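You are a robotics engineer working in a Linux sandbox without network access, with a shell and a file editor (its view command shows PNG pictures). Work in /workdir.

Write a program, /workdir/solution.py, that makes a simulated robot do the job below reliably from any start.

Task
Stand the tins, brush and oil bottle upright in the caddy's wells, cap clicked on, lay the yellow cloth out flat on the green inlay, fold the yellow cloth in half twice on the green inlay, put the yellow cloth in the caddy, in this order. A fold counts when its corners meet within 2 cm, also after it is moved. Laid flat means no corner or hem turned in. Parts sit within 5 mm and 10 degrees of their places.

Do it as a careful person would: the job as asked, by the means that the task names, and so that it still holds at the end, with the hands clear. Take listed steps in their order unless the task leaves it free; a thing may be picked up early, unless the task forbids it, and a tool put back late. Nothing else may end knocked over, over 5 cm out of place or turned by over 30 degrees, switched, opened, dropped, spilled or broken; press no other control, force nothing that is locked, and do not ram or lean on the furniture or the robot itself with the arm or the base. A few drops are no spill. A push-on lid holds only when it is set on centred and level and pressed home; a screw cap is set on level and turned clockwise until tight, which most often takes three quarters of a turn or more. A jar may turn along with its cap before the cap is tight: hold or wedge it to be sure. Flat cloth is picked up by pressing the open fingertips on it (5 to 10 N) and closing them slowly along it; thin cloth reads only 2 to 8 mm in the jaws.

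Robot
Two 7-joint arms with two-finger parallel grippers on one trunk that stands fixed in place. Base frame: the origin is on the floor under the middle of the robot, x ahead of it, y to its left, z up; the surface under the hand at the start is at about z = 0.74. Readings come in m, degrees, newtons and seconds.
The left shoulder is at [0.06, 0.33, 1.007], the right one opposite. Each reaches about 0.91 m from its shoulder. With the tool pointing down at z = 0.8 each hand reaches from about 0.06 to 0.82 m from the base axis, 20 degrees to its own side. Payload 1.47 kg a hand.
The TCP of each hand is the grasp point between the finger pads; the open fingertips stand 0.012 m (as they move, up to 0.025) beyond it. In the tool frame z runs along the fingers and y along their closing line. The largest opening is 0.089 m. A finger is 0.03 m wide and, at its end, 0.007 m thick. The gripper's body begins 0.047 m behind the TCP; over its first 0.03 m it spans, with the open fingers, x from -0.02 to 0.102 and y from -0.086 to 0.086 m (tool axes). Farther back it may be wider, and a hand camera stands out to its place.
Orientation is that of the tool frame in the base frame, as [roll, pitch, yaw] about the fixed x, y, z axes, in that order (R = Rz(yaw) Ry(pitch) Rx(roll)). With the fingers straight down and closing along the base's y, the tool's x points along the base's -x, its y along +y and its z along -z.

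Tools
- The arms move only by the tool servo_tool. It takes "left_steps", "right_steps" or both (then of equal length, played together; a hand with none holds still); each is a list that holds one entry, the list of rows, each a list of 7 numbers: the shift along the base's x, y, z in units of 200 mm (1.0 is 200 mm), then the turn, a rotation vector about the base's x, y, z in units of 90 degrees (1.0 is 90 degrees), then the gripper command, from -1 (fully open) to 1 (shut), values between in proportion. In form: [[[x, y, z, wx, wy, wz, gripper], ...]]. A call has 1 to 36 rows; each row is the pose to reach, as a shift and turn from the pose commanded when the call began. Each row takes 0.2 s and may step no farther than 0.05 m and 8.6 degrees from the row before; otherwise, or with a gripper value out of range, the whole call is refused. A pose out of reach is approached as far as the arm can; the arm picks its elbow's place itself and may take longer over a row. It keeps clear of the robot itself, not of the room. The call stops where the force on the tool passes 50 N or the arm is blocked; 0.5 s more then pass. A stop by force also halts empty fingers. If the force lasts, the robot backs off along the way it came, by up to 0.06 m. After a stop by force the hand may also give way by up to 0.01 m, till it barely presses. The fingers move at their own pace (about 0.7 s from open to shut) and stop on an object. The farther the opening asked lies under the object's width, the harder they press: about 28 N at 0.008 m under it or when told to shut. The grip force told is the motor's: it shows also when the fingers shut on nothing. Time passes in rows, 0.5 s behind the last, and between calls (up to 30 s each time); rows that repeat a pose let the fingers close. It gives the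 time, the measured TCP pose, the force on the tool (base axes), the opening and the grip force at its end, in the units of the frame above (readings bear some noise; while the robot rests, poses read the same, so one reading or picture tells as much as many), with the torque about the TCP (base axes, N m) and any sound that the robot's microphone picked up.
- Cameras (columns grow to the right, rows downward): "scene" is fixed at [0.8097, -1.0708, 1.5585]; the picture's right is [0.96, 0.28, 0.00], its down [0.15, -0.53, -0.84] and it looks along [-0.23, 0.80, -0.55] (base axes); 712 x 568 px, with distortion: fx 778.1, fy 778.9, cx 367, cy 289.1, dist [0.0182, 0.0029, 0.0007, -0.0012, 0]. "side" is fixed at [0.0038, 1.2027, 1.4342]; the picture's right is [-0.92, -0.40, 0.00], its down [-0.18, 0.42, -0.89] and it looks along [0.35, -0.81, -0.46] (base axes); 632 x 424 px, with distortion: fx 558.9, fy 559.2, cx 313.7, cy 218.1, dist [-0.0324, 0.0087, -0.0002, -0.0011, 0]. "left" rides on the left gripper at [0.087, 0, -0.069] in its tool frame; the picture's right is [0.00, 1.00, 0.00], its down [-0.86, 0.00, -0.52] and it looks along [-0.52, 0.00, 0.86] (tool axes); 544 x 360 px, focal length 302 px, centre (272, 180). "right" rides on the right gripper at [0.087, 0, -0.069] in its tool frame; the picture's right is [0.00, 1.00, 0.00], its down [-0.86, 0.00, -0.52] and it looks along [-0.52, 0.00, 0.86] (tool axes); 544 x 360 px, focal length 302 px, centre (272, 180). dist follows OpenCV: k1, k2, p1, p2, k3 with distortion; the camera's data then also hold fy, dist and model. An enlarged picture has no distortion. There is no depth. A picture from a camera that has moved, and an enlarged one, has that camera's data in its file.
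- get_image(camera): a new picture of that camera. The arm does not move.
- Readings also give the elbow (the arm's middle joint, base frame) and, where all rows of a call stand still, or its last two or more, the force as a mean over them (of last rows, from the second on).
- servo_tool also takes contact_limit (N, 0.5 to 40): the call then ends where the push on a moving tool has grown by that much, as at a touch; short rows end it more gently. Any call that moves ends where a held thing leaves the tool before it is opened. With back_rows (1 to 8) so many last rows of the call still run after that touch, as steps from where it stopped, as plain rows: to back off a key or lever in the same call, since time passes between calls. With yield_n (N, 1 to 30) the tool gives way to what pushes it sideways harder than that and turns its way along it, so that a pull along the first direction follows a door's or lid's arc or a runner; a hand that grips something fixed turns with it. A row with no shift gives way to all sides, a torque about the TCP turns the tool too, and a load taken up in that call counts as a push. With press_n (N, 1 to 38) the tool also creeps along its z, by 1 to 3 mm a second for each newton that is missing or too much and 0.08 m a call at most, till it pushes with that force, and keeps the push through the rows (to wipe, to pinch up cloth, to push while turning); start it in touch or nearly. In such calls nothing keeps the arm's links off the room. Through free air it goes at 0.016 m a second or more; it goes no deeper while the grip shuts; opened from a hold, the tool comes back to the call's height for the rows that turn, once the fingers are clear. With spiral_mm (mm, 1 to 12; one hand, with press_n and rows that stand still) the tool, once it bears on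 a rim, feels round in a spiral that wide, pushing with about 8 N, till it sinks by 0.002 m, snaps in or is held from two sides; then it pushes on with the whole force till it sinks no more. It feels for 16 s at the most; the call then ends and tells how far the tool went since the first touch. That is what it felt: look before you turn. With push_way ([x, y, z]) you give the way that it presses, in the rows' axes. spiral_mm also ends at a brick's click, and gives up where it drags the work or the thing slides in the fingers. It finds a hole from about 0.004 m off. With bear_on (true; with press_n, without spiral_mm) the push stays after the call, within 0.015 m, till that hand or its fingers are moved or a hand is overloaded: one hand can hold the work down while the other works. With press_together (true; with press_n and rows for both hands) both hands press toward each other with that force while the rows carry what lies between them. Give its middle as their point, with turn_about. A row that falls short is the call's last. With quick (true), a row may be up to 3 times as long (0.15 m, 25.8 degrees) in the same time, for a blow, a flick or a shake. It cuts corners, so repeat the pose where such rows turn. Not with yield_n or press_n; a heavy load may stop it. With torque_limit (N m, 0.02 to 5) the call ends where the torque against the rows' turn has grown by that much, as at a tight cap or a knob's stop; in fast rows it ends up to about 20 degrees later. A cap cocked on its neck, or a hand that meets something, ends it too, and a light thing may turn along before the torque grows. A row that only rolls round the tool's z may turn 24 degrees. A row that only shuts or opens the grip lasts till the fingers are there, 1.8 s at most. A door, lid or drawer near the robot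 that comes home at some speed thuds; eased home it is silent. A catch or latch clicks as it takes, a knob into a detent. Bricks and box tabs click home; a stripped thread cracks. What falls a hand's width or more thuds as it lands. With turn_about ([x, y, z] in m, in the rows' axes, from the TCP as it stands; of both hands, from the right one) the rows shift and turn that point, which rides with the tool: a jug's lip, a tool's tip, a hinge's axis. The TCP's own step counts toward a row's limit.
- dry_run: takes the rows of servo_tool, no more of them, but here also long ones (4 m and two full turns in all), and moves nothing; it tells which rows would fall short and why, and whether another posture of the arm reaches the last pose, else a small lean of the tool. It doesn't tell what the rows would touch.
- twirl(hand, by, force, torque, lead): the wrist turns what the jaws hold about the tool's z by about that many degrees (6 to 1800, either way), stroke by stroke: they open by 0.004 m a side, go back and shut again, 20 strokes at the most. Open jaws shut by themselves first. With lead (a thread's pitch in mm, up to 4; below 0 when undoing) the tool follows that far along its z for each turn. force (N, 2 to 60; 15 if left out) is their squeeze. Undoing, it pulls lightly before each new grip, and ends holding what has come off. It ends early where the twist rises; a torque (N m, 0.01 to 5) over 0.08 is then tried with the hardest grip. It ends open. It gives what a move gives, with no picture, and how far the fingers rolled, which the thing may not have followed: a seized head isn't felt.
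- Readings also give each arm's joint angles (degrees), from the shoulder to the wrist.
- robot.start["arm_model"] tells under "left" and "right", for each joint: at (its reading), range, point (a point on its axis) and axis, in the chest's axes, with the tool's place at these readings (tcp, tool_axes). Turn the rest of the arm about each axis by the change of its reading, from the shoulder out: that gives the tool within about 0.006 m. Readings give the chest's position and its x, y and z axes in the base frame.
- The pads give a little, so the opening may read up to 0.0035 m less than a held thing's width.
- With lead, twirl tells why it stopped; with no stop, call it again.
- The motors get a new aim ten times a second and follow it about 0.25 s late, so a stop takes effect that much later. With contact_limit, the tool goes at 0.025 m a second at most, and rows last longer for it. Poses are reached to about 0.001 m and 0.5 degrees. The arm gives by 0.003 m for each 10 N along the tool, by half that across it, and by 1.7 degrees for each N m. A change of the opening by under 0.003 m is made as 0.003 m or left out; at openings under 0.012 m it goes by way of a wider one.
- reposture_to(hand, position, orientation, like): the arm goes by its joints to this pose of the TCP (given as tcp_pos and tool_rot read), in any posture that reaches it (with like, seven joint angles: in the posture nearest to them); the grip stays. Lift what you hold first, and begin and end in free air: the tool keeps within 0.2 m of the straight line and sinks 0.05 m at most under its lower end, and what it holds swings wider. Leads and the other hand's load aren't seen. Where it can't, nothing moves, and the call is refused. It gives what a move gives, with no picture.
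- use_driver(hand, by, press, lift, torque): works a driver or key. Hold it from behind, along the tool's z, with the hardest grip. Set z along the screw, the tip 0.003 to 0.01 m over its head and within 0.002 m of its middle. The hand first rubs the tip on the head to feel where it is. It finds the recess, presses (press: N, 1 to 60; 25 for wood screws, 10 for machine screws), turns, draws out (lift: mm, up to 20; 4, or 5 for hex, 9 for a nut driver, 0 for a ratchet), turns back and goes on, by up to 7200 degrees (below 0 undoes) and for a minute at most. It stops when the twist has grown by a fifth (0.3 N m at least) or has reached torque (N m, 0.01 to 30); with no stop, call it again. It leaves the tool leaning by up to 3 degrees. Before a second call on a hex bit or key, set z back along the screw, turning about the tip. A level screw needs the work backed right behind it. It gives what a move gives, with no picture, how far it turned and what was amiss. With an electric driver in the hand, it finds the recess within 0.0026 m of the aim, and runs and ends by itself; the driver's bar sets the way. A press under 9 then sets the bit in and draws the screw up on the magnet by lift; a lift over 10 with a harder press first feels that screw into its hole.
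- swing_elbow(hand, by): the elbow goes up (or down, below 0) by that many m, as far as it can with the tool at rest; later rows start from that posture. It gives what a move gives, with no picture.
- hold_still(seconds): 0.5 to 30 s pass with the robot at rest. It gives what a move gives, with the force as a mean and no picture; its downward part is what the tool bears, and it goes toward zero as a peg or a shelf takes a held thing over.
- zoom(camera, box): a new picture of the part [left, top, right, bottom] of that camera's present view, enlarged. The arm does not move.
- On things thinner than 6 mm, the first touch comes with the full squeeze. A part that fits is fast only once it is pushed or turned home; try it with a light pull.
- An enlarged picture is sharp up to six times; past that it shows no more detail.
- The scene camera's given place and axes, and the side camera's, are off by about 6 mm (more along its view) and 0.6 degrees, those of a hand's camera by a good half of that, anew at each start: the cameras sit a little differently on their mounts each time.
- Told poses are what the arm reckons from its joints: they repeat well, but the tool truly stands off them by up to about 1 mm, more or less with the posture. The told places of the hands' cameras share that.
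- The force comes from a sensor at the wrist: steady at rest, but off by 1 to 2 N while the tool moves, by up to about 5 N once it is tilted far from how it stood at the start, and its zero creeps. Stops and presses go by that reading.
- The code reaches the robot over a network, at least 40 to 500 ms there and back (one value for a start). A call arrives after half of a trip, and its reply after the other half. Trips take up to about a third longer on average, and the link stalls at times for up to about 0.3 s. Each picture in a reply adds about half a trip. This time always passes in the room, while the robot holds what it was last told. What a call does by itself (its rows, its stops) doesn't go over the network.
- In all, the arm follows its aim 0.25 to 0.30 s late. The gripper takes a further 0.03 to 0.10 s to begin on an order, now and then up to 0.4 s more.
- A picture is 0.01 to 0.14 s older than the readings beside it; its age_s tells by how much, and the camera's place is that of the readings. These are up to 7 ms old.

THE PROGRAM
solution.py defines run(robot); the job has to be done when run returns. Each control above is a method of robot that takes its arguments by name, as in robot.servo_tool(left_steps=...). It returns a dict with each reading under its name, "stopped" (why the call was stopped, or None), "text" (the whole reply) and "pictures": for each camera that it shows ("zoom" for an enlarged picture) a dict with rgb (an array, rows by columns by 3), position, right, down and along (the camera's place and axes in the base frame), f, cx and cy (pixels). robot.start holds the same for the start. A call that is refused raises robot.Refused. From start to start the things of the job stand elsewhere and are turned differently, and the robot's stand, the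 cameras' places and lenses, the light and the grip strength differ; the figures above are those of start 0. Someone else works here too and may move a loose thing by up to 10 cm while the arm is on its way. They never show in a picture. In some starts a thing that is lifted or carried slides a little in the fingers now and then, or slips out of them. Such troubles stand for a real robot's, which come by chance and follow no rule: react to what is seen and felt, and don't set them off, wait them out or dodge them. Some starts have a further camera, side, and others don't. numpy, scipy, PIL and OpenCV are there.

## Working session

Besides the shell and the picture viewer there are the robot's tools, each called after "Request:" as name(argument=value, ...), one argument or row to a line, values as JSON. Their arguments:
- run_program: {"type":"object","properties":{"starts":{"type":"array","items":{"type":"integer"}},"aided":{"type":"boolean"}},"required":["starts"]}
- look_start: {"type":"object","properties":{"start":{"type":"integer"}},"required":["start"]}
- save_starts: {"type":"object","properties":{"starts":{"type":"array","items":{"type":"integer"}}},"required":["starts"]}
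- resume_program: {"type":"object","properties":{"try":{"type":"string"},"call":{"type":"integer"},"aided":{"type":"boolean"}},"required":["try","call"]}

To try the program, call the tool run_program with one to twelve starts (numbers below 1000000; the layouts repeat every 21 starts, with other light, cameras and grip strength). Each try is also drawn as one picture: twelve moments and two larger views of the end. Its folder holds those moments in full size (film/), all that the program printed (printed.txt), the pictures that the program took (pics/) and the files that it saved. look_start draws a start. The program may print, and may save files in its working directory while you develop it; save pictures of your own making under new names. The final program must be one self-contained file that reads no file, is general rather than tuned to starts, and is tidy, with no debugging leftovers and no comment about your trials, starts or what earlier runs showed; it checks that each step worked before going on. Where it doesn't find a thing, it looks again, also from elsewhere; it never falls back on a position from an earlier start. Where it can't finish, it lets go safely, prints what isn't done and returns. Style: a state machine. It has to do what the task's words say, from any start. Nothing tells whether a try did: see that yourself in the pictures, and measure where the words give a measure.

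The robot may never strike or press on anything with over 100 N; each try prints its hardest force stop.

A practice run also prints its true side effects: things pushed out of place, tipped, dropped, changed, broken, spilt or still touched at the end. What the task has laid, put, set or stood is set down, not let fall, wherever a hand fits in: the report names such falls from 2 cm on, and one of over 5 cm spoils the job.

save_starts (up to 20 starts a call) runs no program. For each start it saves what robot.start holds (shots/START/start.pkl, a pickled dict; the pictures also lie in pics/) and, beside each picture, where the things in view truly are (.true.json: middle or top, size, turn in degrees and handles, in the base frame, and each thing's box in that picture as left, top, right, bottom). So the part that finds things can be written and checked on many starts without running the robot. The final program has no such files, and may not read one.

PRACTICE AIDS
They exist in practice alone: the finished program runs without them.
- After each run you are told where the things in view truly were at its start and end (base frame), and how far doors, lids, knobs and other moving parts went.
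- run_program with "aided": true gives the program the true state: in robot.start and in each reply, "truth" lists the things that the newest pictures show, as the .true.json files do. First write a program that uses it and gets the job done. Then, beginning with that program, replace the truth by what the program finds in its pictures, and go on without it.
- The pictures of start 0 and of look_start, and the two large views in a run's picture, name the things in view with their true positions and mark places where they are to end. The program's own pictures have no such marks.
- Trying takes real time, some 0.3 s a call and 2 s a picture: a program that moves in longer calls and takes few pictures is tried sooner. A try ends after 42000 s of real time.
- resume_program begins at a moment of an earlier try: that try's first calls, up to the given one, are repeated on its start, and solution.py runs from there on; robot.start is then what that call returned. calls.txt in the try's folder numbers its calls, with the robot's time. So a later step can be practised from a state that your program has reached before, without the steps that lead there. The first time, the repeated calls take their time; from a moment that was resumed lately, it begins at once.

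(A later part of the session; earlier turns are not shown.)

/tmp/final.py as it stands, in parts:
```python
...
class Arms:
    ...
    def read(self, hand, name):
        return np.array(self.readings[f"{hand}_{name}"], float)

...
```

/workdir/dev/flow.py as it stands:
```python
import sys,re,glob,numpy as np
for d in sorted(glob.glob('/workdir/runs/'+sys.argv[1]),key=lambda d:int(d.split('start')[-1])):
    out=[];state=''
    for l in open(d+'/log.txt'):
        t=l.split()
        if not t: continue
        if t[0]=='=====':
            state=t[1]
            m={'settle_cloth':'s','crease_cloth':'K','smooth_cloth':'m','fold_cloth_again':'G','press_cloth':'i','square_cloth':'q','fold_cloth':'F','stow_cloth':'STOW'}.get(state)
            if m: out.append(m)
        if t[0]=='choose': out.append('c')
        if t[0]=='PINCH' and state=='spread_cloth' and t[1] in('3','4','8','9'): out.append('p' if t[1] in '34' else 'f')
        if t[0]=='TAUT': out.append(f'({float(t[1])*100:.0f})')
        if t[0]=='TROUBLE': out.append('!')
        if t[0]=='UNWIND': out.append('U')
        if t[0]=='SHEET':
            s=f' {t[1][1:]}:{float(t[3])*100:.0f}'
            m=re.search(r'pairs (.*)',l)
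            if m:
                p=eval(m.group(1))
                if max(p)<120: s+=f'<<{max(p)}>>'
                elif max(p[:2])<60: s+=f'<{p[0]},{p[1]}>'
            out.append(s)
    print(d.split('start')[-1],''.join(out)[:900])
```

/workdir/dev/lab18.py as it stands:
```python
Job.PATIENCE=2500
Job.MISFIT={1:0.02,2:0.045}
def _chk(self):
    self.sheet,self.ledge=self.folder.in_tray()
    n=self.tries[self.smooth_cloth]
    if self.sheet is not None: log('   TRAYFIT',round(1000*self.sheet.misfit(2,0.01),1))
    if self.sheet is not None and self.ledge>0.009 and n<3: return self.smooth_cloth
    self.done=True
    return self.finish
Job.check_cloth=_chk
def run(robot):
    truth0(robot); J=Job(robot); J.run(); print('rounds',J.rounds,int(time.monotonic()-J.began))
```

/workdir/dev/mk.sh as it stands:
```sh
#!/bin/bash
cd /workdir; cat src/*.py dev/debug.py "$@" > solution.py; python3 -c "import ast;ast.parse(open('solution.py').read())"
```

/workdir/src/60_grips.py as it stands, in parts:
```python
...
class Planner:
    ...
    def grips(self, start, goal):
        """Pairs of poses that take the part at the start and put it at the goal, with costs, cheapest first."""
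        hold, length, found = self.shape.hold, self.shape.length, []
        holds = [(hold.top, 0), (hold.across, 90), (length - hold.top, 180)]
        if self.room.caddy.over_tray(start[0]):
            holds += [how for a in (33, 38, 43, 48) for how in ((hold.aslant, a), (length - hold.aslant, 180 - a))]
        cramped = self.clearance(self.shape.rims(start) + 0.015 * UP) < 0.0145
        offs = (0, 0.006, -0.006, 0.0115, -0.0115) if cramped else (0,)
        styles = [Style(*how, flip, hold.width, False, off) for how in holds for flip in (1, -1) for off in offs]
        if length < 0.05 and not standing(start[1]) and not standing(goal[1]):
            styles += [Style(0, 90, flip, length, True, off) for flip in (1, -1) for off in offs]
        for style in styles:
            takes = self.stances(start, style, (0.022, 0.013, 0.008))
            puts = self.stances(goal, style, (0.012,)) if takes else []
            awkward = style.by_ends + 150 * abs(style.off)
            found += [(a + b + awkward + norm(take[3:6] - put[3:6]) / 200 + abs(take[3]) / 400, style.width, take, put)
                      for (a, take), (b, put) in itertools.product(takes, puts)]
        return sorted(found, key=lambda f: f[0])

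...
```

```bash
cd /workdir; python3 - <<'E'
def sub(f,a,b):
    s=open(f).read(); assert s.count(a)==1,(f,a,s.count(a)); open(f,'w').write(s.replace(a,b))
sub('src/60_grips.py','''            holds += [how for a in (33, 38, 43, 48) for how in ((hold.aslant, a), (length - hold.aslant, 180 - a))]''','''            holds += [(hold.aslant, a) for a in (33, 38, 43, 48)] + [(length - max(hold.aslant, 0.0215), a) for a in (135, 140)]''')
E
dev/final.sh; grep -h 'BAD bottle' /tmp/d0.txt /tmp/d1.txt | cut -d' ' -f1 > /tmp/sa; head -8 /tmp/sa > /tmp/s0; (tail -n +9 /tmp/sa; echo 61 112) > /tmp/s1
(timeout 100 python3 dev/deadend.py /tmp/s0 /tmp/final.py > /tmp/e0.txt & timeout 100 python3 dev/deadend.py /tmp/s1 /tmp/final.py > /tmp/e1.txt; wait); cat /tmp/e0.txt /tmp/e1.txt
```

```text
5 OK  bottle cap caddy [0.698, -0.288] local [-0.103, -0.044, -0.01] [-0.0, -0.0, -1.0] nlH 4
46 OK  bottle cap caddy [0.648, -0.288] local [-0.248, -0.044, -0.015] [-0.0, -0.0, -1.0] ulH 2
76 BAD bottle cap caddy [0.598, -0.188] local [0.078, -0.078, 0.009] [-0.36, 0.93, 0.0] X 0
101 OK  bottle cap caddy [0.698, -0.238] local [0.025, -0.051, -0.01] [-0.0, -0.0, -1.0] lH 3
146 OK  bottle cap caddy [0.698, -0.288] local [-0.12, -0.171, -0.015] [-0.0, -0.0, -1.0] ulH 2
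179 OK  bottle cap caddy [0.548, -0.238] local [-0.136, -0.161, -0.015] [-0.0, -0.0, -1.0] ulH 3
196 OK  bottle cap caddy [0.648, -0.288] local [-0.169, -0.034, -0.015] [-0.0, -0.0, -1.0] ulH 2
216 OK  bottle cap caddy [0.548, -0.238] local [-0.119, -0.231, -0.015] [-0.0, -0.0, -1.0] ulH 3
363 OK  bottle cap caddy [0.698, -0.288] local [0.012, -0.098, 0.011] [-0.0, -0.0, -1.0] ulH 4
5007 OK  bottle cap caddy [0.648, -0.288] local [0.001, -0.032, -0.01] [-0.0, -0.0, -1.0] lH 1
5110 OK  bottle cap caddy [0.648, -0.288] local [-0.206, 0.042, -0.015] [-0.0, -0.0, -1.0] ulH 2
5158 OK  bottle cap caddy [0.648, -0.138] local [-0.016, -0.035, -0.01] [-0.0, -0.0, -1.0] lH 1
5188 OK  bottle cap caddy [0.698, -0.288] local [-0.086, 0.025, -0.01] [-0.0, -0.0, -1.0] lH 1
5206 OK  bottle cap caddy [0.648, -0.188] local [-0.149, -0.17, -0.015] [-0.0, -0.0, -1.0] ulH 2
5228 OK  bottle cap caddy [0.648, -0.188] local [-0.187, -0.138, -0.015] [-0.0, -0.0, -1.0] ulH 2
61 OK  wax tin caddy [0.698, -0.238] local [-0.025, -0.081, 0.022] [-0.0, -0.0, -1.0] uluH 5
112 OK  polish tin caddy [0.698, -0.188] local [-0.203, 0.015, -0.004] [-0.0, -0.0, -1.0] uluH 7
```

```bash
cd /workdir; dev/mk.sh dev/lab18.py
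```

```text
(no output)
```

Request:
run_program(
  starts=[81,82,83,84,85,86,87,88,89,90,91,92],
  aided=true,
)

```text
start 81: the program ran to its end; ended at 1138 s after 524 calls; force stops 0; side effects: none; picture: runs/120_start81/film.png
truly, at the start (base frame, m): polish tin middle [0.439, -0.228, 0.762], turned -87.0 degrees; wax tin middle [0.462, -0.407, 0.762], turned -97.0 degrees; oil bottle middle [0.428, -0.479, 0.782], turned 169.0 degrees; dusting brush middle [0.481, -0.057, 0.748], turned -28.0 degrees; black bottle cap middle [0.484, -0.295, 0.749], turned -21.0 degrees; yellow cloth middle [0.683, -0.006, 0.76], its own corners [[0.64, 0.046, 0.741], [0.573, 0.025, 0.759], [0.718, -0.126, 0.741], [0.782, 0.07, 0.742]], 24% lying open; green inlay top [0.688, 0.177, 0.74], turned -90.0 degrees; caddy top [0.648, -0.288, 0.745], turned -90.0 degrees; caddy middle [0.648, -0.321, 0.753], turned -90.0 degrees; blue t-shirt middle [0.595, 0.332, 0.762], its own corners (two of the hem, then the upper outer ends) [[0.544, 0.309, 0.743], [0.599, 0.338, 0.742], [0.627, 0.27, 0.741], [0.551, 0.447, 0.741]], the middle of its top edge [0.64, 0.367, 0.742], 22% lying open
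truly, at the end (base frame, m): polish tin middle [0.561, -0.417, 0.767], turned -88.0 degrees; wax tin middle [0.629, -0.416, 0.767], turned -97.0 degrees; oil bottle middle [0.692, -0.417, 0.787], turned 169.0 degrees; dusting brush middle [0.747, -0.418, 0.789], turned -76.0 degrees; black bottle cap middle [0.692, -0.417, 0.822], turned 85.0 degrees; yellow cloth middle [0.677, 0.013, 0.742], its own corners [[0.875, -0.125, 0.743], [0.875, 0.156, 0.741], [0.468, 0.152, 0.742], [0.504, -0.115, 0.768]], 96% lying open; green inlay top [0.688, 0.177, 0.74], turned -90.0 degrees; caddy top [0.65, -0.287, 0.745], turned -90.0 degrees; blue t-shirt middle [0.595, 0.332, 0.762], its own corners (two of the hem, then the upper outer ends) [[0.544, 0.309, 0.743], [0.599, 0.338, 0.742], [0.627, 0.27, 0.741], [0.551, 0.447, 0.741]], the middle of its top edge [0.64, 0.367, 0.742], 22% lying open; caddy middle [0.649, -0.32, 0.753], turned -90.0 degrees
Not done: the cloth is not folded and in the caddy.
rounds 7 2511

start 82: the program ran to its end; ended at 593 s after 300 calls; force stops 0; side effects: none; picture: runs/120_start82/film.png
truly, at the start (base frame, m): polish tin middle [0.464, -0.136, 0.762], turned 93.0 degrees; wax tin middle [0.46, -0.286, 0.762], turned -29.0 degrees; oil bottle middle [0.473, -0.216, 0.782], turned 96.0 degrees; dusting brush middle [0.461, -0.002, 0.748], turned -1.0 degrees; black bottle cap middle [0.403, -0.15, 0.749], turned -163.0 degrees; yellow cloth middle [0.662, 0.104, 0.763], its own corners [[0.605, 0.138, 0.741], [0.547, 0.096, 0.749], [0.746, 0.033, 0.743], [0.708, 0.202, 0.744]], 19% lying open; green inlay top [0.688, 0.327, 0.74], turned -90.0 degrees; caddy top [0.648, -0.138, 0.745], turned -90.0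 degrees; caddy middle [0.648, -0.17, 0.753], turned -90.0 degrees
truly, at the end (base frame, m): polish tin middle [0.561, -0.269, 0.767], turned 93.0 degrees; wax tin middle [0.63, -0.269, 0.767], turned -29.0 degrees; oil bottle middle [0.692, -0.268, 0.787], turned 95.0 degrees; dusting brush middle [0.748, -0.271, 0.789], turned -61.0 degrees; black bottle cap middle [0.403, -0.15, 0.749], turned -163.0 degrees; yellow cloth middle [0.662, 0.104, 0.763], its own corners [[0.605, 0.138, 0.741], [0.547, 0.096, 0.749], [0.746, 0.033, 0.743], [0.708, 0.202, 0.744]], 19% lying open; green inlay top [0.688, 0.327, 0.74], turned -90.0 degrees; caddy top [0.651, -0.14, 0.745], turned -91.0 degrees; blue t-shirt middle [0.594, 0.482, 0.762], its own corners (two of the hem, then the upper outer ends) [[0.544, 0.459, 0.743], [0.599, 0.488, 0.742], [0.627, 0.42, 0.741], [0.551, 0.597, 0.741]], the middle of its top edge [0.64, 0.517, 0.742], 22% lying open
Setback: the bottle cap or a thing near it is not where it was seen
Setback: the bottle cap or a thing near it is not where it was seen
Setback: the bottle cap or a thing near it is not where it was seen
Setback: the bottle cap or a thing near it is not where it was seen
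Setback: the bottle cap or a thing near it is not where it was seen
Setback: the bottle cap or a thing near it is not where it was seen
Setback: the bottle cap or a thing near it is not where it was seen
Setback: the bottle cap or a thing near it is not where it was seen
Setback: the bottle cap or a thing near it is not where it was seen
Setback: the bottle cap or a thing near it is not where it was seen
Setback: the bottle cap or a thing near it is not where it was seen
Setback: the bottle cap or a thing near it is not where it was seen
Setback: the bottle cap or a thing near it is not where it was seen
Setback: the bottle cap or a thing near it is not where it was seen
Setback: the bottle cap or a thing near it is not where it was seen
Not done: the bottle cap is not in its place; the cloth is not folded and in the caddy.
rounds 0 411

start 83: the program ran to its end; ended at 1210 s after 616 calls; force stops 0; side effects: none; picture: runs/120_start83/film.png
truly, at the start (base frame, m): polish tin middle [0.336, -0.2, 0.762], turned 108.0 degrees; wax tin middle [0.317, -0.286, 0.762], turned -179.0 degrees; oil bottle middle [0.387, -0.314, 0.782], turned -77.0 degrees; dusting brush middle [0.469, -0.08, 0.748], turned -9.0 degrees; black bottle cap middle [0.307, -0.386, 0.749], turned 92.0 degrees; yellow cloth middle [0.635, 0.002, 0.758], its own corners [[0.563, 0.061, 0.741], [0.508, 0.003, 0.755], [0.723, -0.069, 0.744], [0.689, 0.071, 0.752]], 27% lying open; green inlay top [0.588, 0.227, 0.74], turned -90.0 degrees; caddy top [0.548, -0.238, 0.745], turned -90.0 degrees; caddy middle [0.548, -0.27, 0.753], turned -90.0 degrees; blue t-shirt middle [0.495, 0.382, 0.762], its own corners (two of the hem, then the upper outer ends) [[0.444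, 0.359, 0.743], [0.499, 0.388, 0.742], [0.527, 0.32, 0.741], [0.451, 0.497, 0.741]], the middle of its top edge [0.54, 0.417, 0.742], 22% lying open
truly, at the end (base frame, m): polish tin middle [0.46, -0.367, 0.767], turned 105.0 degrees; wax tin middle [0.529, -0.367, 0.767], turned -180.0 degrees; oil bottle middle [0.592, -0.368, 0.787], turned -77.0 degrees; dusting brush middle [0.647, -0.367, 0.789], turned -90.0 degrees; black bottle cap middle [0.592, -0.368, 0.822], turned 105.0 degrees; yellow cloth middle [0.398, 0.088, 0.744], its own corners [[0.319, 0.183, 0.743], [0.323, 0.188, 0.743], [0.33, 0.194, 0.741], [0.326, 0.172, 0.758]], 27% lying open; green inlay top [0.588, 0.227, 0.74], turned -90.0 degrees; caddy top [0.548, -0.238, 0.745], turned -90.0 degrees; blue t-shirt middle [0.495, 0.382, 0.762], its own corners (two of the hem, then the upper outer ends) [[0.444, 0.359, 0.743], [0.499, 0.388, 0.742], [0.527, 0.32, 0.741], [0.451, 0.497, 0.741]], the middle of its top edge [0.54, 0.417, 0.742], 22% lying open; caddy middle [0.548, -0.27, 0.753], turned -90.0 degrees
Setback: the polish tin has moved
Setback: the brush does not go home
Setback: the brush does not go home
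Not done: the cloth is not folded and in the caddy.
rounds 7 2545

start 84: the program ran to its end; ended at 874 s after 482 calls; force stops 0; side effects: none; picture: runs/120_start84/film.png
truly, at the start (base frame, m): polish tin middle [0.441, -0.191, 0.762], turned -89.0 degrees; wax tin middle [0.433, -0.266, 0.762], turned 114.0 degrees; oil bottle middle [0.434, -0.341, 0.782], turned -84.0 degrees; dusting brush middle [0.481, -0.003, 0.748], turned 17.0 degrees; black bottle cap middle [0.492, -0.379, 0.749], turned 100.0 degrees; yellow cloth middle [0.631, 0.088, 0.763], its own corners [[0.568, 0.133, 0.741], [0.521, 0.071, 0.753], [0.729, 0.063, 0.744], [0.645, 0.188, 0.741]], 21% lying open; green inlay top [0.688, 0.227, 0.74], turned -90.0 degrees; caddy top [0.648, -0.238, 0.745], turned -90.0 degrees; caddy middle [0.648, -0.27, 0.753], turned -90.0 degrees; blue t-shirt middle [0.595, 0.382, 0.762], its own corners (two of the hem, then the upper outer ends) [[0.544, 0.359, 0.743], [0.599, 0.388, 0.742], [0.627, 0.32, 0.741], [0.551, 0.497, 0.741]], the middle of its top edge [0.64, 0.417, 0.742], 22% lying open
truly, at the end (base frame, m): polish tin middle [0.56, -0.367, 0.767], turned -89.0 degrees; wax tin middle [0.628, -0.367, 0.767], turned 114.0 degrees; oil bottle middle [0.691, -0.368, 0.787], turned -84.0 degrees; dusting brush middle [0.746, -0.367, 0.789], turned 60.0 degrees; black bottle cap middle [0.691, -0.368, 0.822], turned 94.0 degrees; yellow cloth middle [0.648, -0.24, 0.749], its own corners [[0.742, -0.162, 0.752], [0.741, -0.164, 0.747], [0.745, -0.168, 0.746], [0.726, -0.18, 0.763]], 26% lying open; green inlay top [0.688, 0.227, 0.74], turned -90.0 degrees; caddy top [0.648, -0.238, 0.745], turned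 -90.0 degrees; blue t-shirt middle [0.595, 0.382, 0.762], its own corners (two of the hem, then the upper outer ends) [[0.544, 0.359, 0.743], [0.599, 0.388, 0.742], [0.627, 0.32, 0.741], [0.551, 0.497, 0.741]], the middle of its top edge [0.64, 0.417, 0.742], 22% lying open; caddy middle [0.648, -0.27, 0.753], turned -90.0 degrees
Setback: the brush does not go home
The job is done.
rounds 5 1778

start 85: the program ran to its end; ended at 1130 s after 603 calls; force stops 0; side effects: none; picture: runs/120_start85/film.png
truly, at the start (base frame, m): polish tin middle [0.452, -0.123, 0.762], turned -169.0 degrees; wax tin middle [0.474, -0.237, 0.762], turned -139.0 degrees; oil bottle middle [0.457, -0.323, 0.782], turned -27.0 degrees; dusting brush middle [0.471, 0.048, 0.748], turned 33.0 degrees; black bottle cap middle [0.405, -0.233, 0.749], turned 4.0 degrees; yellow cloth middle [0.657, 0.104, 0.759], its own corners [[0.609, 0.146, 0.741], [0.543, 0.116, 0.759], [0.728, 0.013, 0.743], [0.719, 0.21, 0.745]], 24% lying open; green inlay top [0.688, 0.327, 0.74], turned -90.0 degrees; caddy top [0.648, -0.138, 0.745], turned -90.0 degrees; caddy middle [0.648, -0.17, 0.753], turned -90.0 degrees
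truly, at the end (base frame, m): polish tin middle [0.56, -0.269, 0.767], turned -169.0 degrees; wax tin middle [0.629, -0.269, 0.767], turned -139.0 degrees; oil bottle middle [0.691, -0.269, 0.787], turned -28.0 degrees; dusting brush middle [0.747, -0.269, 0.789], turned 74.0 degrees; black bottle cap middle [0.691, -0.269, 0.822], turned -124.0 degrees; yellow cloth middle [0.65, 0.192, 0.743], its own corners [[0.787, 0.367, 0.757], [0.517, 0.362, 0.763], [0.53, -0.028, 0.744], [0.772, 0.015, 0.756]], 86% lying open; green inlay top [0.688, 0.327, 0.74], turned -90.0 degrees; caddy top [0.648, -0.138, 0.745], turned -90.0 degrees; blue t-shirt middle [0.594, 0.482, 0.762], its own corners (two of the hem, then the upper outer ends) [[0.544, 0.459, 0.743], [0.599, 0.488, 0.742], [0.627, 0.42, 0.741], [0.551, 0.597, 0.741]], the middle of its top edge [0.64, 0.517, 0.742], 22% lying open
Not done: the cloth is not folded and in the caddy.
rounds 9 2546

start 86: the program ran to its end; ended at 1143 s after 626 calls; force stops 0; side effects: none; picture: runs/120_start86/film.png
truly, at the start (base frame, m): polish tin middle [0.512, -0.211, 0.762], turned -117.0 degrees; wax tin middle [0.519, -0.338, 0.762], turned 34.0 degrees; oil bottle middle [0.472, -0.4, 0.782], turned -4.0 degrees; dusting brush middle [0.526, -0.093, 0.748], turned -3.0 degrees; black bottle cap middle [0.539, -0.406, 0.749], turned -21.0 degrees; yellow cloth middle [0.761, 0.034, 0.759], its own corners [[0.702, 0.039, 0.741], [0.666, -0.016, 0.762], [0.866, -0.01, 0.742], [0.744, 0.146, 0.744]], 21% lying open; green inlay top [0.738, 0.227, 0.74], turned -90.0 degrees; caddy top [0.698, -0.238, 0.745], turned -90.0 degrees
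truly, at the end (base frame, m): polish tin middle [0.609, -0.369, 0.767], turned -112.0 degrees; wax tin middle [0.679, -0.369, 0.767], turned 34.0 degrees; oil bottle middle [0.741, -0.368, 0.787], turned -4.0 degrees; dusting brush middle [0.795, -0.368, 0.789], turned -60.0 degrees; black bottle cap middle [0.741, -0.368, 0.822], turned -131.0 degrees; yellow cloth middle [0.701, 0.011, 0.743], its own corners [[0.901, -0.072, 0.745], [0.897, 0.151, 0.741], [0.484, 0.136, 0.741], [0.524, -0.151, 0.746]], 91% lying open; green inlay top [0.738, 0.227, 0.74], turned -90.0 degrees; caddy top [0.698, -0.238, 0.745], turned -90.0 degrees; blue t-shirt middle [0.645, 0.382, 0.762], its own corners (two of the hem, then the upper outer ends) [[0.594, 0.359, 0.743], [0.649, 0.388, 0.742], [0.677, 0.32, 0.741], [0.601, 0.497, 0.741]], the middle of its top edge [0.69, 0.417, 0.742], 22% lying open
Setback: no way was found to carry the oil bottle
Not done: the cloth is not folded and in the caddy.
rounds 13 2619

start 87: the program ran to its end; ended at 1001 s after 559 calls; force stops 0; side effects: none; picture: runs/120_start87/film.png
truly, at the start (base frame, m): polish tin middle [0.477, -0.29, 0.762], turned -89.0 degrees; wax tin middle [0.443, -0.466, 0.762], turned 124.0 degrees; oil bottle middle [0.481, -0.375, 0.782], turned -159.0 degrees; dusting brush middle [0.534, -0.073, 0.748], turned 31.0 degrees; black bottle cap middle [0.414, -0.381, 0.749], turned 166.0 degrees; yellow cloth middle [0.641, 0.004, 0.762], its own corners [[0.575, 0.069, 0.741], [0.52, -0.007, 0.753], [0.699, -0.084, 0.741], [0.67, 0.06, 0.751]], 22% lying open; green inlay top [0.688, 0.177, 0.74], turned -90.0 degrees; caddy top [0.648, -0.288, 0.745], turned -90.0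 degrees; caddy middle [0.648, -0.32, 0.753], turned -90.0 degrees; blue t-shirt middle [0.595, 0.332, 0.762], its own corners (two of the hem, then the upper outer ends) [[0.544, 0.309, 0.743], [0.599, 0.338, 0.742], [0.627, 0.27, 0.741], [0.551, 0.447, 0.741]], the middle of its top edge [0.64, 0.367, 0.742], 22% lying open
truly, at the end (base frame, m): polish tin middle [0.56, -0.418, 0.767], turned -89.0 degrees; wax tin middle [0.628, -0.419, 0.767], turned 125.0 degrees; oil bottle middle [0.692, -0.418, 0.787], turned -160.0 degrees; dusting brush middle [0.746, -0.418, 0.789], turned 71.0 degrees; black bottle cap middle [0.692, -0.418, 0.822], turned -129.0 degrees; yellow cloth middle [0.648, -0.291, 0.75], its own corners [[0.547, -0.223, 0.747], [0.55, -0.224, 0.746], [0.545, -0.23, 0.746], [0.549, -0.226, 0.75]], 26% lying open; green inlay top [0.688, 0.177, 0.74], turned -90.0 degrees; caddy top [0.648, -0.288, 0.745], turned -90.0 degrees; blue t-shirt middle [0.595, 0.332, 0.762], its own corners (two of the hem, then the upper outer ends) [[0.544, 0.309, 0.743], [0.599, 0.338, 0.742], [0.627, 0.27, 0.741], [0.551, 0.447, 0.741]], the middle of its top edge [0.64, 0.367, 0.742], 22% lying open; caddy middle [0.648, -0.32, 0.753], turned -90.0 degrees
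Setback: the brush does not go home
Setback: the brush does not go home
Setback: the right hand did not arrive (stopped in row 10 (right hand): the held thing left the tool; the commanded pose is now the measured one)
Setback: the brush does not go home
Setback: the brush does not go home
The job is done.
rounds 4 1699

start 88: the program ran to its end; ended at 342 s after 216 calls; force stops 0; side effects: none; picture: runs/120_start88/film.png
truly, at the start (base frame, m): polish tin middle [0.455, -0.124, 0.762], turned -156.0 degrees; wax tin middle [0.447, -0.205, 0.762], turned 150.0 degrees; oil bottle middle [0.472, -0.319, 0.782], turned -13.0 degrees; dusting brush middle [0.471, 0.047, 0.748], turned -21.0 degrees; black bottle cap middle [0.472, -0.363, 0.749], turned 174.0 degrees; yellow cloth middle [0.668, 0.17, 0.758], its own corners [[0.614, 0.218, 0.741], [0.579, 0.131, 0.756], [0.824, 0.132, 0.747], [0.693, 0.303, 0.741]], 27% lying open; green inlay top [0.688, 0.277, 0.74], turned -90.0 degrees; caddy top [0.648, -0.188, 0.745], turned -90.0 degrees; caddy middle [0.648, -0.221, 0.753], turned -90.0 degrees
truly, at the end (base frame, m): polish tin middle [0.561, -0.318, 0.767], turned -157.0 degrees; wax tin middle [0.447, -0.205, 0.762], turned 150.0 degrees; oil bottle middle [0.472, -0.319, 0.782], turned -13.0 degrees; dusting brush middle [0.471, 0.047, 0.748], turned -21.0 degrees; black bottle cap middle [0.472, -0.363, 0.749], turned 174.0 degrees; yellow cloth middle [0.668, 0.17, 0.758], its own corners [[0.614, 0.218, 0.741], [0.579, 0.131, 0.756], [0.824, 0.132, 0.747], [0.693, 0.303, 0.741]], 27% lying open; green inlay top [0.688, 0.277, 0.74], turned -90.0 degrees; caddy top [0.648, -0.188, 0.745], turned -90.0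 degrees; blue t-shirt middle [0.595, 0.432, 0.762], its own corners (two of the hem, then the upper outer ends) [[0.544, 0.409, 0.743], [0.599, 0.438, 0.742], [0.627, 0.37, 0.741], [0.551, 0.547, 0.741]], the middle of its top edge [0.64, 0.467, 0.742], 22% lying open
Setback: the polish tin or a thing near it is not where it was seen
Setback: the right hand did not arrive (stopped in row 5 (right hand): the held thing left the tool; the commanded pose is now the measured one)
Setback: the polish tin or a thing near it is not where it was seen
Setback: the polish tin or a thing near it is not where it was seen
Setback: the wax tin or a thing near it is not where it was seen
Setback: the wax tin or a thing near it is not where it was seen
Setback: the wax tin or a thing near it is not where it was seen
Setback: the wax tin or a thing near it is not where it was seen
Setback: the wax tin or a thing near it is not where it was seen
Setback: the wax tin or a thing near it is not where it was seen
Setback: the wax tin or a thing near it is not where it was seen
Setback: the wax tin or a thing near it is not where it was seen
Setback: the wax tin or a thing near it is not where it was seen
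Setback: the wax tin or a thing near it is not where it was seen
Setback: the wax tin or a thing near it is not where it was seen
Setback: the wax tin or a thing near it is not where it was seen
Setback: the wax tin has moved
Setback: the wax tin or a thing near it is not where it was seen
Setback: the wax tin or a thing near it is not where it was seen
Not done: the wax tin is not in its place; the brush is not in its place; the oil bottle is not in its place; the bottle cap is not in its place; the cloth is not folded and in the caddy.
rounds 0 266

start 89: the program ran to its end; ended at 1117 s after 597 calls; force stops 0; side effects: none; picture: runs/120_start89/film.png
truly, at the start (base frame, m): polish tin middle [0.492, -0.244, 0.762], turned -87.0 degrees; wax tin middle [0.458, -0.33, 0.762], turned -12.0 degrees; oil bottle middle [0.524, -0.349, 0.782], turned 143.0 degrees; dusting brush middle [0.5, -0.144, 0.748], turned 35.0 degrees; black bottle cap middle [0.503, -0.458, 0.749], turned 160.0 degrees; yellow cloth middle [0.699, 0.021, 0.756], its own corners [[0.645, 0.07, 0.741], [0.58, 0.041, 0.757], [0.754, -0.1, 0.743], [0.743, 0.064, 0.742]], 23% lying open; green inlay top [0.738, 0.177, 0.74], turned -90.0 degrees; caddy top [0.698, -0.288, 0.745], turned -90.0 degrees; caddy middle [0.698, -0.321, 0.753], turned -90.0 degrees
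truly, at the end (base frame, m): polish tin middle [0.61, -0.418, 0.767], turned -87.0 degrees; wax tin middle [0.678, -0.418, 0.767], turned -12.0 degrees; oil bottle middle [0.74, -0.419, 0.787], turned 143.0 degrees; dusting brush middle [0.796, -0.417, 0.789], turned 44.0 degrees; black bottle cap middle [0.74, -0.419, 0.822], turned -115.0 degrees; yellow cloth middle [0.69, -0.27, 0.749], its own corners [[0.591, -0.206, 0.756], [0.594, -0.2, 0.75], [0.6, -0.194, 0.746], [0.601, -0.194, 0.748]], 26% lying open; green inlay top [0.738, 0.177, 0.74], turned -90.0 degrees; caddy top [0.698, -0.288, 0.745], turned -90.0 degrees; blue t-shirt middle [0.645, 0.332, 0.762], its own corners (two of the hem, then the upper outer ends) [[0.594, 0.309, 0.743], [0.649, 0.338, 0.742], [0.677, 0.27, 0.741], [0.601, 0.447, 0.741]], the middle of its top edge [0.69, 0.367, 0.742], 22% lying open
The job is done.
rounds 8 2530

start 90: the program ran to its end; ended at 1069 s after 534 calls; force stops 0; side effects: none; picture: runs/120_start90/film.png
truly, at the start (base frame, m): polish tin middle [0.454, -0.289, 0.762], turned -122.0 degrees; wax tin middle [0.469, -0.441, 0.762], turned 24.0 degrees; oil bottle middle [0.449, -0.355, 0.782], turned -83.0 degrees; dusting brush middle [0.565, -0.086, 0.748], turned 16.0 degrees; black bottle cap middle [0.387, -0.392, 0.749], turned -175.0 degrees; yellow cloth middle [0.671, -0.044, 0.762], its own corners [[0.627, 0.011, 0.741], [0.565, -0.023, 0.76], [0.737, -0.134, 0.742], [0.729, 0.042, 0.741]], 20% lying open; green inlay top [0.688, 0.177, 0.74], turned -90.0 degrees; caddy top [0.648, -0.288, 0.745], turned -90.0 degrees; blue t-shirt middle [0.595, 0.332, 0.762], its own corners (two of the hem, then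 the upper outer ends) [[0.544, 0.309, 0.743], [0.599, 0.338, 0.742], [0.627, 0.27, 0.741], [0.551, 0.447, 0.741]], the middle of its top edge [0.64, 0.367, 0.742], 22% lying open; caddy middle [0.648, -0.321, 0.753], turned -90.0 degrees
truly, at the end (base frame, m): polish tin middle [0.561, -0.418, 0.767], turned -122.0 degrees; wax tin middle [0.629, -0.418, 0.767], turned 23.0 degrees; oil bottle middle [0.692, -0.419, 0.787], turned -83.0 degrees; dusting brush middle [0.748, -0.418, 0.789], turned 60.0 degrees; black bottle cap middle [0.692, -0.419, 0.822], turned -115.0 degrees; yellow cloth middle [0.648, -0.289, 0.749], its own corners [[0.546, -0.221, 0.754], [0.547, -0.228, 0.746], [0.549, -0.219, 0.747], [0.548, -0.22, 0.749]], 27% lying open; green inlay top [0.688, 0.177, 0.74], turned -90.0 degrees; caddy top [0.649, -0.288, 0.745], turned -90.0 degrees; blue t-shirt middle [0.595, 0.332, 0.762], its own corners (two of the hem, then the upper outer ends) [[0.544, 0.309, 0.743], [0.599, 0.338, 0.742], [0.627, 0.27, 0.741], [0.551, 0.447, 0.741]], the middle of its top edge [0.64, 0.367, 0.742], 22% lying open; caddy middle [0.649, -0.321, 0.753], turned -90.0 degrees
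The job is done.
rounds 6 2165

start 91: the program ran to its end; ended at 944 s after 508 calls; force stops 0; side effects: none; picture: runs/120_start91/film.png
truly, at the start (base frame, m): polish tin middle [0.439, -0.23, 0.762], turned -92.0 degrees; wax tin middle [0.478, -0.295, 0.762], turned -85.0 degrees; oil bottle middle [0.432, -0.451, 0.782], turned 28.0 degrees; dusting brush middle [0.497, -0.063, 0.748], turned -4.0 degrees; black bottle cap middle [0.445, -0.37, 0.749], turned 129.0 degrees; yellow cloth middle [0.687, -0.032, 0.758], its own corners [[0.623, 0.006, 0.741], [0.564, -0.059, 0.748], [0.799, -0.103, 0.741], [0.744, 0.097, 0.741]], 28% lying open; green inlay top [0.688, 0.177, 0.74], turned -90.0 degrees; caddy top [0.648, -0.288, 0.745], turned -90.0 degrees; caddy middle [0.648, -0.321, 0.753], turned -90.0 degrees; blue t-shirt middle [0.595, 0.332, 0.762], its own corners (two of the hem, then the upper outer ends) [[0.544, 0.309, 0.743], [0.599, 0.338, 0.742], [0.627, 0.27, 0.741], [0.551, 0.447, 0.741]], the middle of its top edge [0.64, 0.367, 0.742], 22% lying open
truly, at the end (base frame, m): polish tin middle [0.559, -0.417, 0.767], turned -93.0 degrees; wax tin middle [0.627, -0.418, 0.767], turned -85.0 degrees; oil bottle middle [0.691, -0.419, 0.787], turned 28.0 degrees; dusting brush middle [0.745, -0.418, 0.789], turned -75.0 degrees; black bottle cap middle [0.691, -0.419, 0.822], turned -86.0 degrees; yellow cloth middle [0.645, -0.288, 0.749], its own corners [[0.541, -0.225, 0.747], [0.547, -0.219, 0.755], [0.545, -0.219, 0.751], [0.547, -0.221, 0.75]], 26% lying open; green inlay top [0.688, 0.177, 0.74], turned -90.0 degrees; caddy top [0.648, -0.288, 0.745], turned -90.0 degrees; blue t-shirt middle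 [0.595, 0.332, 0.762], its own corners (two of the hem, then the upper outer ends) [[0.544, 0.309, 0.743], [0.599, 0.338, 0.742], [0.627, 0.27, 0.741], [0.551, 0.447, 0.741]], the middle of its top edge [0.64, 0.367, 0.742], 22% lying open; caddy middle [0.648, -0.321, 0.753], turned -90.0 degrees
The job is done.
rounds 6 2023

start 92: the program ran to its end; ended at 971 s after 505 calls; force stops 0; side effects: none; picture: runs/120_start92/film.png
truly, at the start (base frame, m): polish tin middle [0.412, -0.123, 0.762], turned -95.0 degrees; wax tin middle [0.397, -0.222, 0.762], turned -104.0 degrees; oil bottle middle [0.393, -0.307, 0.782], turned 162.0 degrees; dusting brush middle [0.441, 0.049, 0.748], turned -13.0 degrees; black bottle cap middle [0.407, -0.356, 0.749], turned -128.0 degrees; yellow cloth middle [0.67, 0.08, 0.76], its own corners [[0.595, 0.115, 0.741], [0.545, 0.053, 0.756], [0.762, 0.009, 0.743], [0.688, 0.153, 0.753]], 24% lying open; green inlay top [0.638, 0.277, 0.74], turned -90.0 degrees; caddy top [0.598, -0.188, 0.745], turned -90.0 degrees; caddy middle [0.598, -0.22, 0.753], turned -90.0 degrees; blue t-shirt middle [0.545, 0.432, 0.762], its own corners (two of the hem, then the upper outer ends) [[0.494, 0.409, 0.743], [0.549, 0.438, 0.742], [0.577, 0.37, 0.741], [0.501, 0.547, 0.741]], the middle of its top edge [0.59, 0.467, 0.742], 22% lying open
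truly, at the end (base frame, m): polish tin middle [0.511, -0.317, 0.767], turned -94.0 degrees; wax tin middle [0.579, -0.316, 0.767], turned -104.0 degrees; oil bottle middle [0.642, -0.317, 0.787], turned 162.0 degrees; dusting brush middle [0.697, -0.317, 0.789], turned -75.0 degrees; black bottle cap middle [0.642, -0.317, 0.822], turned -114.0 degrees; yellow cloth middle [0.595, -0.188, 0.749], its own corners [[0.497, -0.12, 0.753], [0.498, -0.121, 0.751], [0.493, -0.127, 0.748], [0.495, -0.118, 0.755]], 26% lying open; green inlay top [0.638, 0.277, 0.74], turned -90.0 degrees; caddy top [0.598, -0.188, 0.745], turned -90.0 degrees; blue t-shirt middle [0.545, 0.432, 0.762], its own corners (two of the hem, then the upper outer ends) [[0.494, 0.409, 0.743], [0.549, 0.438, 0.742], [0.577, 0.37, 0.741], [0.501, 0.547, 0.741]], the middle of its top edge [0.59, 0.467, 0.742], 22% lying open; caddy middle [0.598, -0.22, 0.753], turned -90.0 degrees
The job is done.
rounds 5 2052
```

```bash
cd /workdir; python3 dev/flow.py '120_*'; for s in 82 88; do echo == $s; grep -v '^#' runs/120_start$s/log.txt | grep -v posture | tail -n 60 | head -50 | cut -c1-200; done; grep -H SCOOP runs/120_*/log.txt
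```

```text
81 UU 0:23c(31) 1:88c(39) 2:93c(27) 3:99K 4:98c(27)U 5:99q 6:99F 7:53<26,36>G 10:28<<40>> 11:33c(32) 12:77c(26)U 13:97
82 UU!!!!!!U!!!U!!!!!!
83 U!U!U!UUUU 0:24 1:45c(38)U 2:56c(21)U 3:59c(28)U 4:74c(28)U 5:73c(26)U 6:96K 7:93c(26) 8:98q 9:98F 10:50<20,15>G 13:26<<30>>i 14:26<<28>>STOW 15:26<<28>>
84 U!U 0:18c(48) 1:45c(25)U 2:57c(39) 3:87c(27) 4:98K 5:96c(27)U 6:98F 7:50<22,4>GU 10:26<<28>>i 11:26<<27>>STOW 12:26<<28>>
85 UUU 0:23c(20) 1:34c(46) 2:56c(26) 3:92c(26) 4:100K 5:95c(27) 6:99q 7:98F 8:51<2,7>GU 11:28<<28>>i 12:28<<29>>STOW 13:28<<30>>STOWU 14:28<<30>>U 15:29c(32)U 16:75c(38) 17:86
86 UU!UU 0:20c 1:23 2:31c(37)U 3:40c(33) 4:56c(22) 5:75c(20) 6:83c(22)U 7:78c(21)U 8:84c(22) 9:84c(22) 10:85 11:28c(43)U 12:50c(22) 13:92
87 U!U!U!U!!UUUU 0:20c(9) 1:74c(22) 2:90c(27) 3:100KU 4:99c(27) 5:102F 6:52<6,6>G 9:25<<9>>i 10:25<<7>>STOW 11:26<<8>>
88 UUU!U!U!U!!U!!!U!!!!!U!!!!U!!
89 UUUU 0:22 1:30c(34) 2:39c(45) 3:47c(23) 4:94c(27) 5:98K 6:96c(27)U 7:97q 8:98F 9:50<14,9>GU 12:25<<16>>i 13:25<<17>>STOW 14:25<<17>>STOW 15:25<<17>>STOW 16:25<<22>>m 17:26<<22>>m 18:26<<18>>
90 UUU 0:19c(32)U 1:69c(38) 2:75c(26) 3:85c(39)U 4:77c(25) 5:100K 6:99c(27)U 7:101q 8:100q 9:100F 10:51<5,5>G 13:26<<12>>i 14:26<<12>>STOW 15:26<<11>>
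91 U 0:26 1:32c(39) 2:72c 3:75c(25) 4:92c(27) 5:99K 6:91c(25) 7:99q 8:100F 9:51<5,3>G 12:26<<10>>i 13:26<<10>>STOW 14:26<<12>>
92 U 0:23 1:25c(41) 2:55c(27) 3:99K 4:95c(25) 5:100s 6:100c(27) 7:100q 8:101q 9:101F 10:52<2,4>G 13:26<<13>>i 14:26<<13>>STOW 15:26<<12>>
== 82
   survey 4 bottle cap [(np.float64(0.48), [0.195, 0.265, 0.749])]
   UNWIND right [ 72.6  28.9 -56.8  79.   19.3  53.9   8.4]
   UNWOUND right [ 32.   19.5  -1.   78.9 -13.2  53.2  26.1]
   survey 5 bottle cap [(np.float64(0.18), [0.651, -0.274, 0.775])]
===== locate_part bottle cap 214
TROUBLE the bottle cap or a thing near it is not where it was seen
===== search_part bottle cap 217
   caddy check [ 0.2 -0.3 -0. ] -0.04 1.0
   survey 1 bottle cap [(np.float64(0.4), [0.329, -0.157, 0.749])]
   survey 2 bottle cap [(np.float64(0.5), [0.186, -0.296, 0.749])]
===== locate_part bottle cap 223
TROUBLE the bottle cap or a thing near it is not where it was seen
===== search_part bottle cap 226
   caddy check [ 0.  -0.1 -0. ] -0.01 1.0
   survey 1 bottle cap [(np.float64(0.51), [0.205, -0.042, 0.749])]
===== locate_part bottle cap 231
TROUBLE the bottle cap or a thing near it is not where it was seen
===== search_part bottle cap 233
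   caddy check [ 0.3 -0.1 -0. ] 0.0 1.0
   survey 1 bottle cap [(np.float64(0.47), [0.334, -0.142, 0.749])]
   UNWIND right [ -9.8 -46.1  21.6 136.7  -9.7  68.   55.6]
   UNWOUND right [ 16.  -41.6   4.8 135.7 -25.7  73.1  70.1]
   survey 2 bottle cap [(np.float64(0.37), [0.188, -0.276, 0.749])]
   survey 3 bottle cap [(np.float64(0.53), [0.196, 0.284, 0.749])]
===== locate_part bottle cap 243
TROUBLE the bottle cap or a thing near it is not where it was seen
===== search_part bottle cap 246
   caddy check [ 0.2  0.1 -0. ] -0.01 1.0
   survey 1 bottle cap [(np.float64(0.47), [0.209, -0.051, 0.749])]
   survey 2 bottle cap [(np.float64(0.41), [0.185, -0.276, 0.749])]
   survey 3 bottle cap [(np.float64(0.5), [0.196, 0.258, 0.749])]
===== locate_part bottle cap 254
TROUBLE the bottle cap or a thing near it is not where it was seen
===== search_part bottle cap 257
   caddy check [-0.  -0.1 -0. ] 0.01 1.0
   survey 1 bottle cap [(np.float64(0.41), [0.322, -0.202, 0.749])]
   survey 2 bottle cap [(np.float64(0.39), [0.188, -0.286, 0.749])]
   survey 3 bottle cap [(np.float64(0.5), [0.197, 0.278, 0.749])]
===== locate_part bottle cap 265
TROUBLE the bottle cap or a thing near it is not where it was seen
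===== search_part bottle cap 272
   caddy check [ 0.1 -0.1 -0. ] -0.01 1.0
   survey 1 bottle cap [(np.float64(0.45), [0.333, -0.139, 0.749])]
   survey 2 bottle cap [(np.float64(0.45), [0.222, -0.133, 0.749])]
   survey 3 bottle cap [(np.float64(0.49), [0.197, 0.28, 0.749])]
   survey 4 bottle cap [(np.float64(0.49), [0.197, 0.28, 0.749])]
   survey 5 bottle cap [(np.float64(0.18), [0.647, -0.282, 0.775])]
===== locate_part bottle cap 284
TROUBLE the bottle cap or a thing near it is not where it was seen
===== search_part bottle cap 287
== 88
   survey 1 oil bottle [(np.float64(0.72), [0.473, -0.319, 0.783])]
   survey 1 bottle cap [(np.float64(0.62), [0.475, -0.364, 0.75])]
===== locate_part wax tin 163
   locate wax tin [ 0.363  -0.0701  0.7635] [-0. -0.  1.] 0.36 0.79
      vs truth [-84.  134.9   1.5] truth [0.447, -0.205, 0.762] 150.0 0
TROUBLE the wax tin or a thing near it is not where it was seen
===== search_part wax tin 166
   caddy check [ 1.2 -1.2  0. ] 0.01 0.95
   survey 1 wax tin [(np.float64(0.54), [0.378, -0.064, 0.764])]
   survey 1 brush [(np.float64(0.65), [0.47, 0.047, 0.749])]
   survey 1 oil bottle [(np.float64(0.72), [0.474, -0.319, 0.783])]
   survey 1 bottle cap [(np.float64(0.65), [0.475, -0.362, 0.75])]
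===== locate_part wax tin 170
   locate wax tin [ 0.3047 -0.0253  0.7635] [0. 0. 1.] 0.26 0.76
      vs truth [-142.3  179.7    1.5] truth [0.447, -0.205, 0.762] 150.0 0
TROUBLE the wax tin or a thing near it is not where it was seen
===== search_part wax tin 175
   caddy check [ 1. -1.  0.] -0.06 0.9
   survey 1 wax tin [(np.float64(0.53), [0.376, -0.058, 0.764])]
   survey 1 brush [(np.float64(0.66), [0.47, 0.047, 0.749])]
   survey 1 oil bottle [(np.float64(0.72), [0.473, -0.319, 0.783])]
   survey 1 bottle cap [(np.float64(0.61), [0.475, -0.363, 0.75])]
===== locate_part wax tin 179
   locate wax tin [0.3777 0.0575 0.7635] [-0.  0.  1.] 0.13 0.66
      vs truth [-69.3 262.5   1.5] truth [0.447, -0.205, 0.762] 150.0 0
TROUBLE the wax tin or a thing near it is not where it was seen
===== search_part wax tin 184
   caddy check [ 1.2 -1.1  0. ] -0.01 0.92
   survey 1 wax tin [(np.float64(0.53), [0.377, -0.059, 0.764])]
   survey 1 brush [(np.float64(0.64), [0.47, 0.047, 0.749])]
   survey 1 oil bottle [(np.float64(0.72), [0.473, -0.319, 0.783])]
   survey 1 bottle cap [(np.float64(0.62), [0.475, -0.364, 0.75])]
===== locate_part wax tin 188
   locate wax tin [ 0.3634 -0.0322  0.7635] [-0. -0.  1.] 0.55 0.78
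      vs truth [-83.6 172.8   1.5] truth [0.447, -0.205, 0.762] 150.0 0
===== take_part wax tin 191
   route wax tin take [0.363, -0.032, 0.792, -0.0, 0.0, 0.0, 0.061] put [0.629, -0.317, 0.797, -0.0, 0.0, -0.0, 0.051] way z [0.836, 0.836, 0.836, 0.836] [0. 0. 1.]
   hover [-4.2  5.2  0. ] 0.0 0.31
TROUBLE the wax tin has moved
===== search_part wax tin 197
   caddy check [ 1.  -0.7  0. ] 0.05 0.93
   UNWIND right [-18.8 -47.4  31.3 136.9  20.9  55.1   2.6]
   UNWOUND right [ 16.8 -39.1   6.4 137.7  -9.9  52.4  27. ]
   survey 1 wax tin [(np.float64(0.53), [0.376, -0.061, 0.764])]
   survey 1 brush [(np.float64(0.64), [0.469, 0.047, 0.749])]
   survey 1 oil bottle [(np.float64(0.72), [0.474, -0.319, 0.783])]
   survey 1 bottle cap [(np.float64(0.62), [0.475, -0.363, 0.75])]
===== locate_part wax tin 202
   locate wax tin [ 0.2848 -0.0218  0.7635] [0. 0. 1.] 0.49 0.78
      vs truth [-162.2  183.2    1.5] truth [0.447, -0.205, 0.762] 150.0 0
runs/120_start83/log.txt:   SCOOP 0.0
runs/120_start84/log.txt:   SCOOP 0.004
runs/120_start85/log.txt:   SCOOP 0.0015
runs/120_start85/log.txt:   SCOOP 0.0019
runs/120_start87/log.txt:   SCOOP 0.0044
runs/120_start89/log.txt:   SCOOP 0.0032
runs/120_start89/log.txt:   SCOOP 0.0
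runs/120_start89/log.txt:   SCOOP 0.0035
runs/120_start90/log.txt:   SCOOP 0.0044
runs/120_start91/log.txt:   SCOOP 0.004
runs/120_start92/log.txt:   SCOOP 0.0043
```

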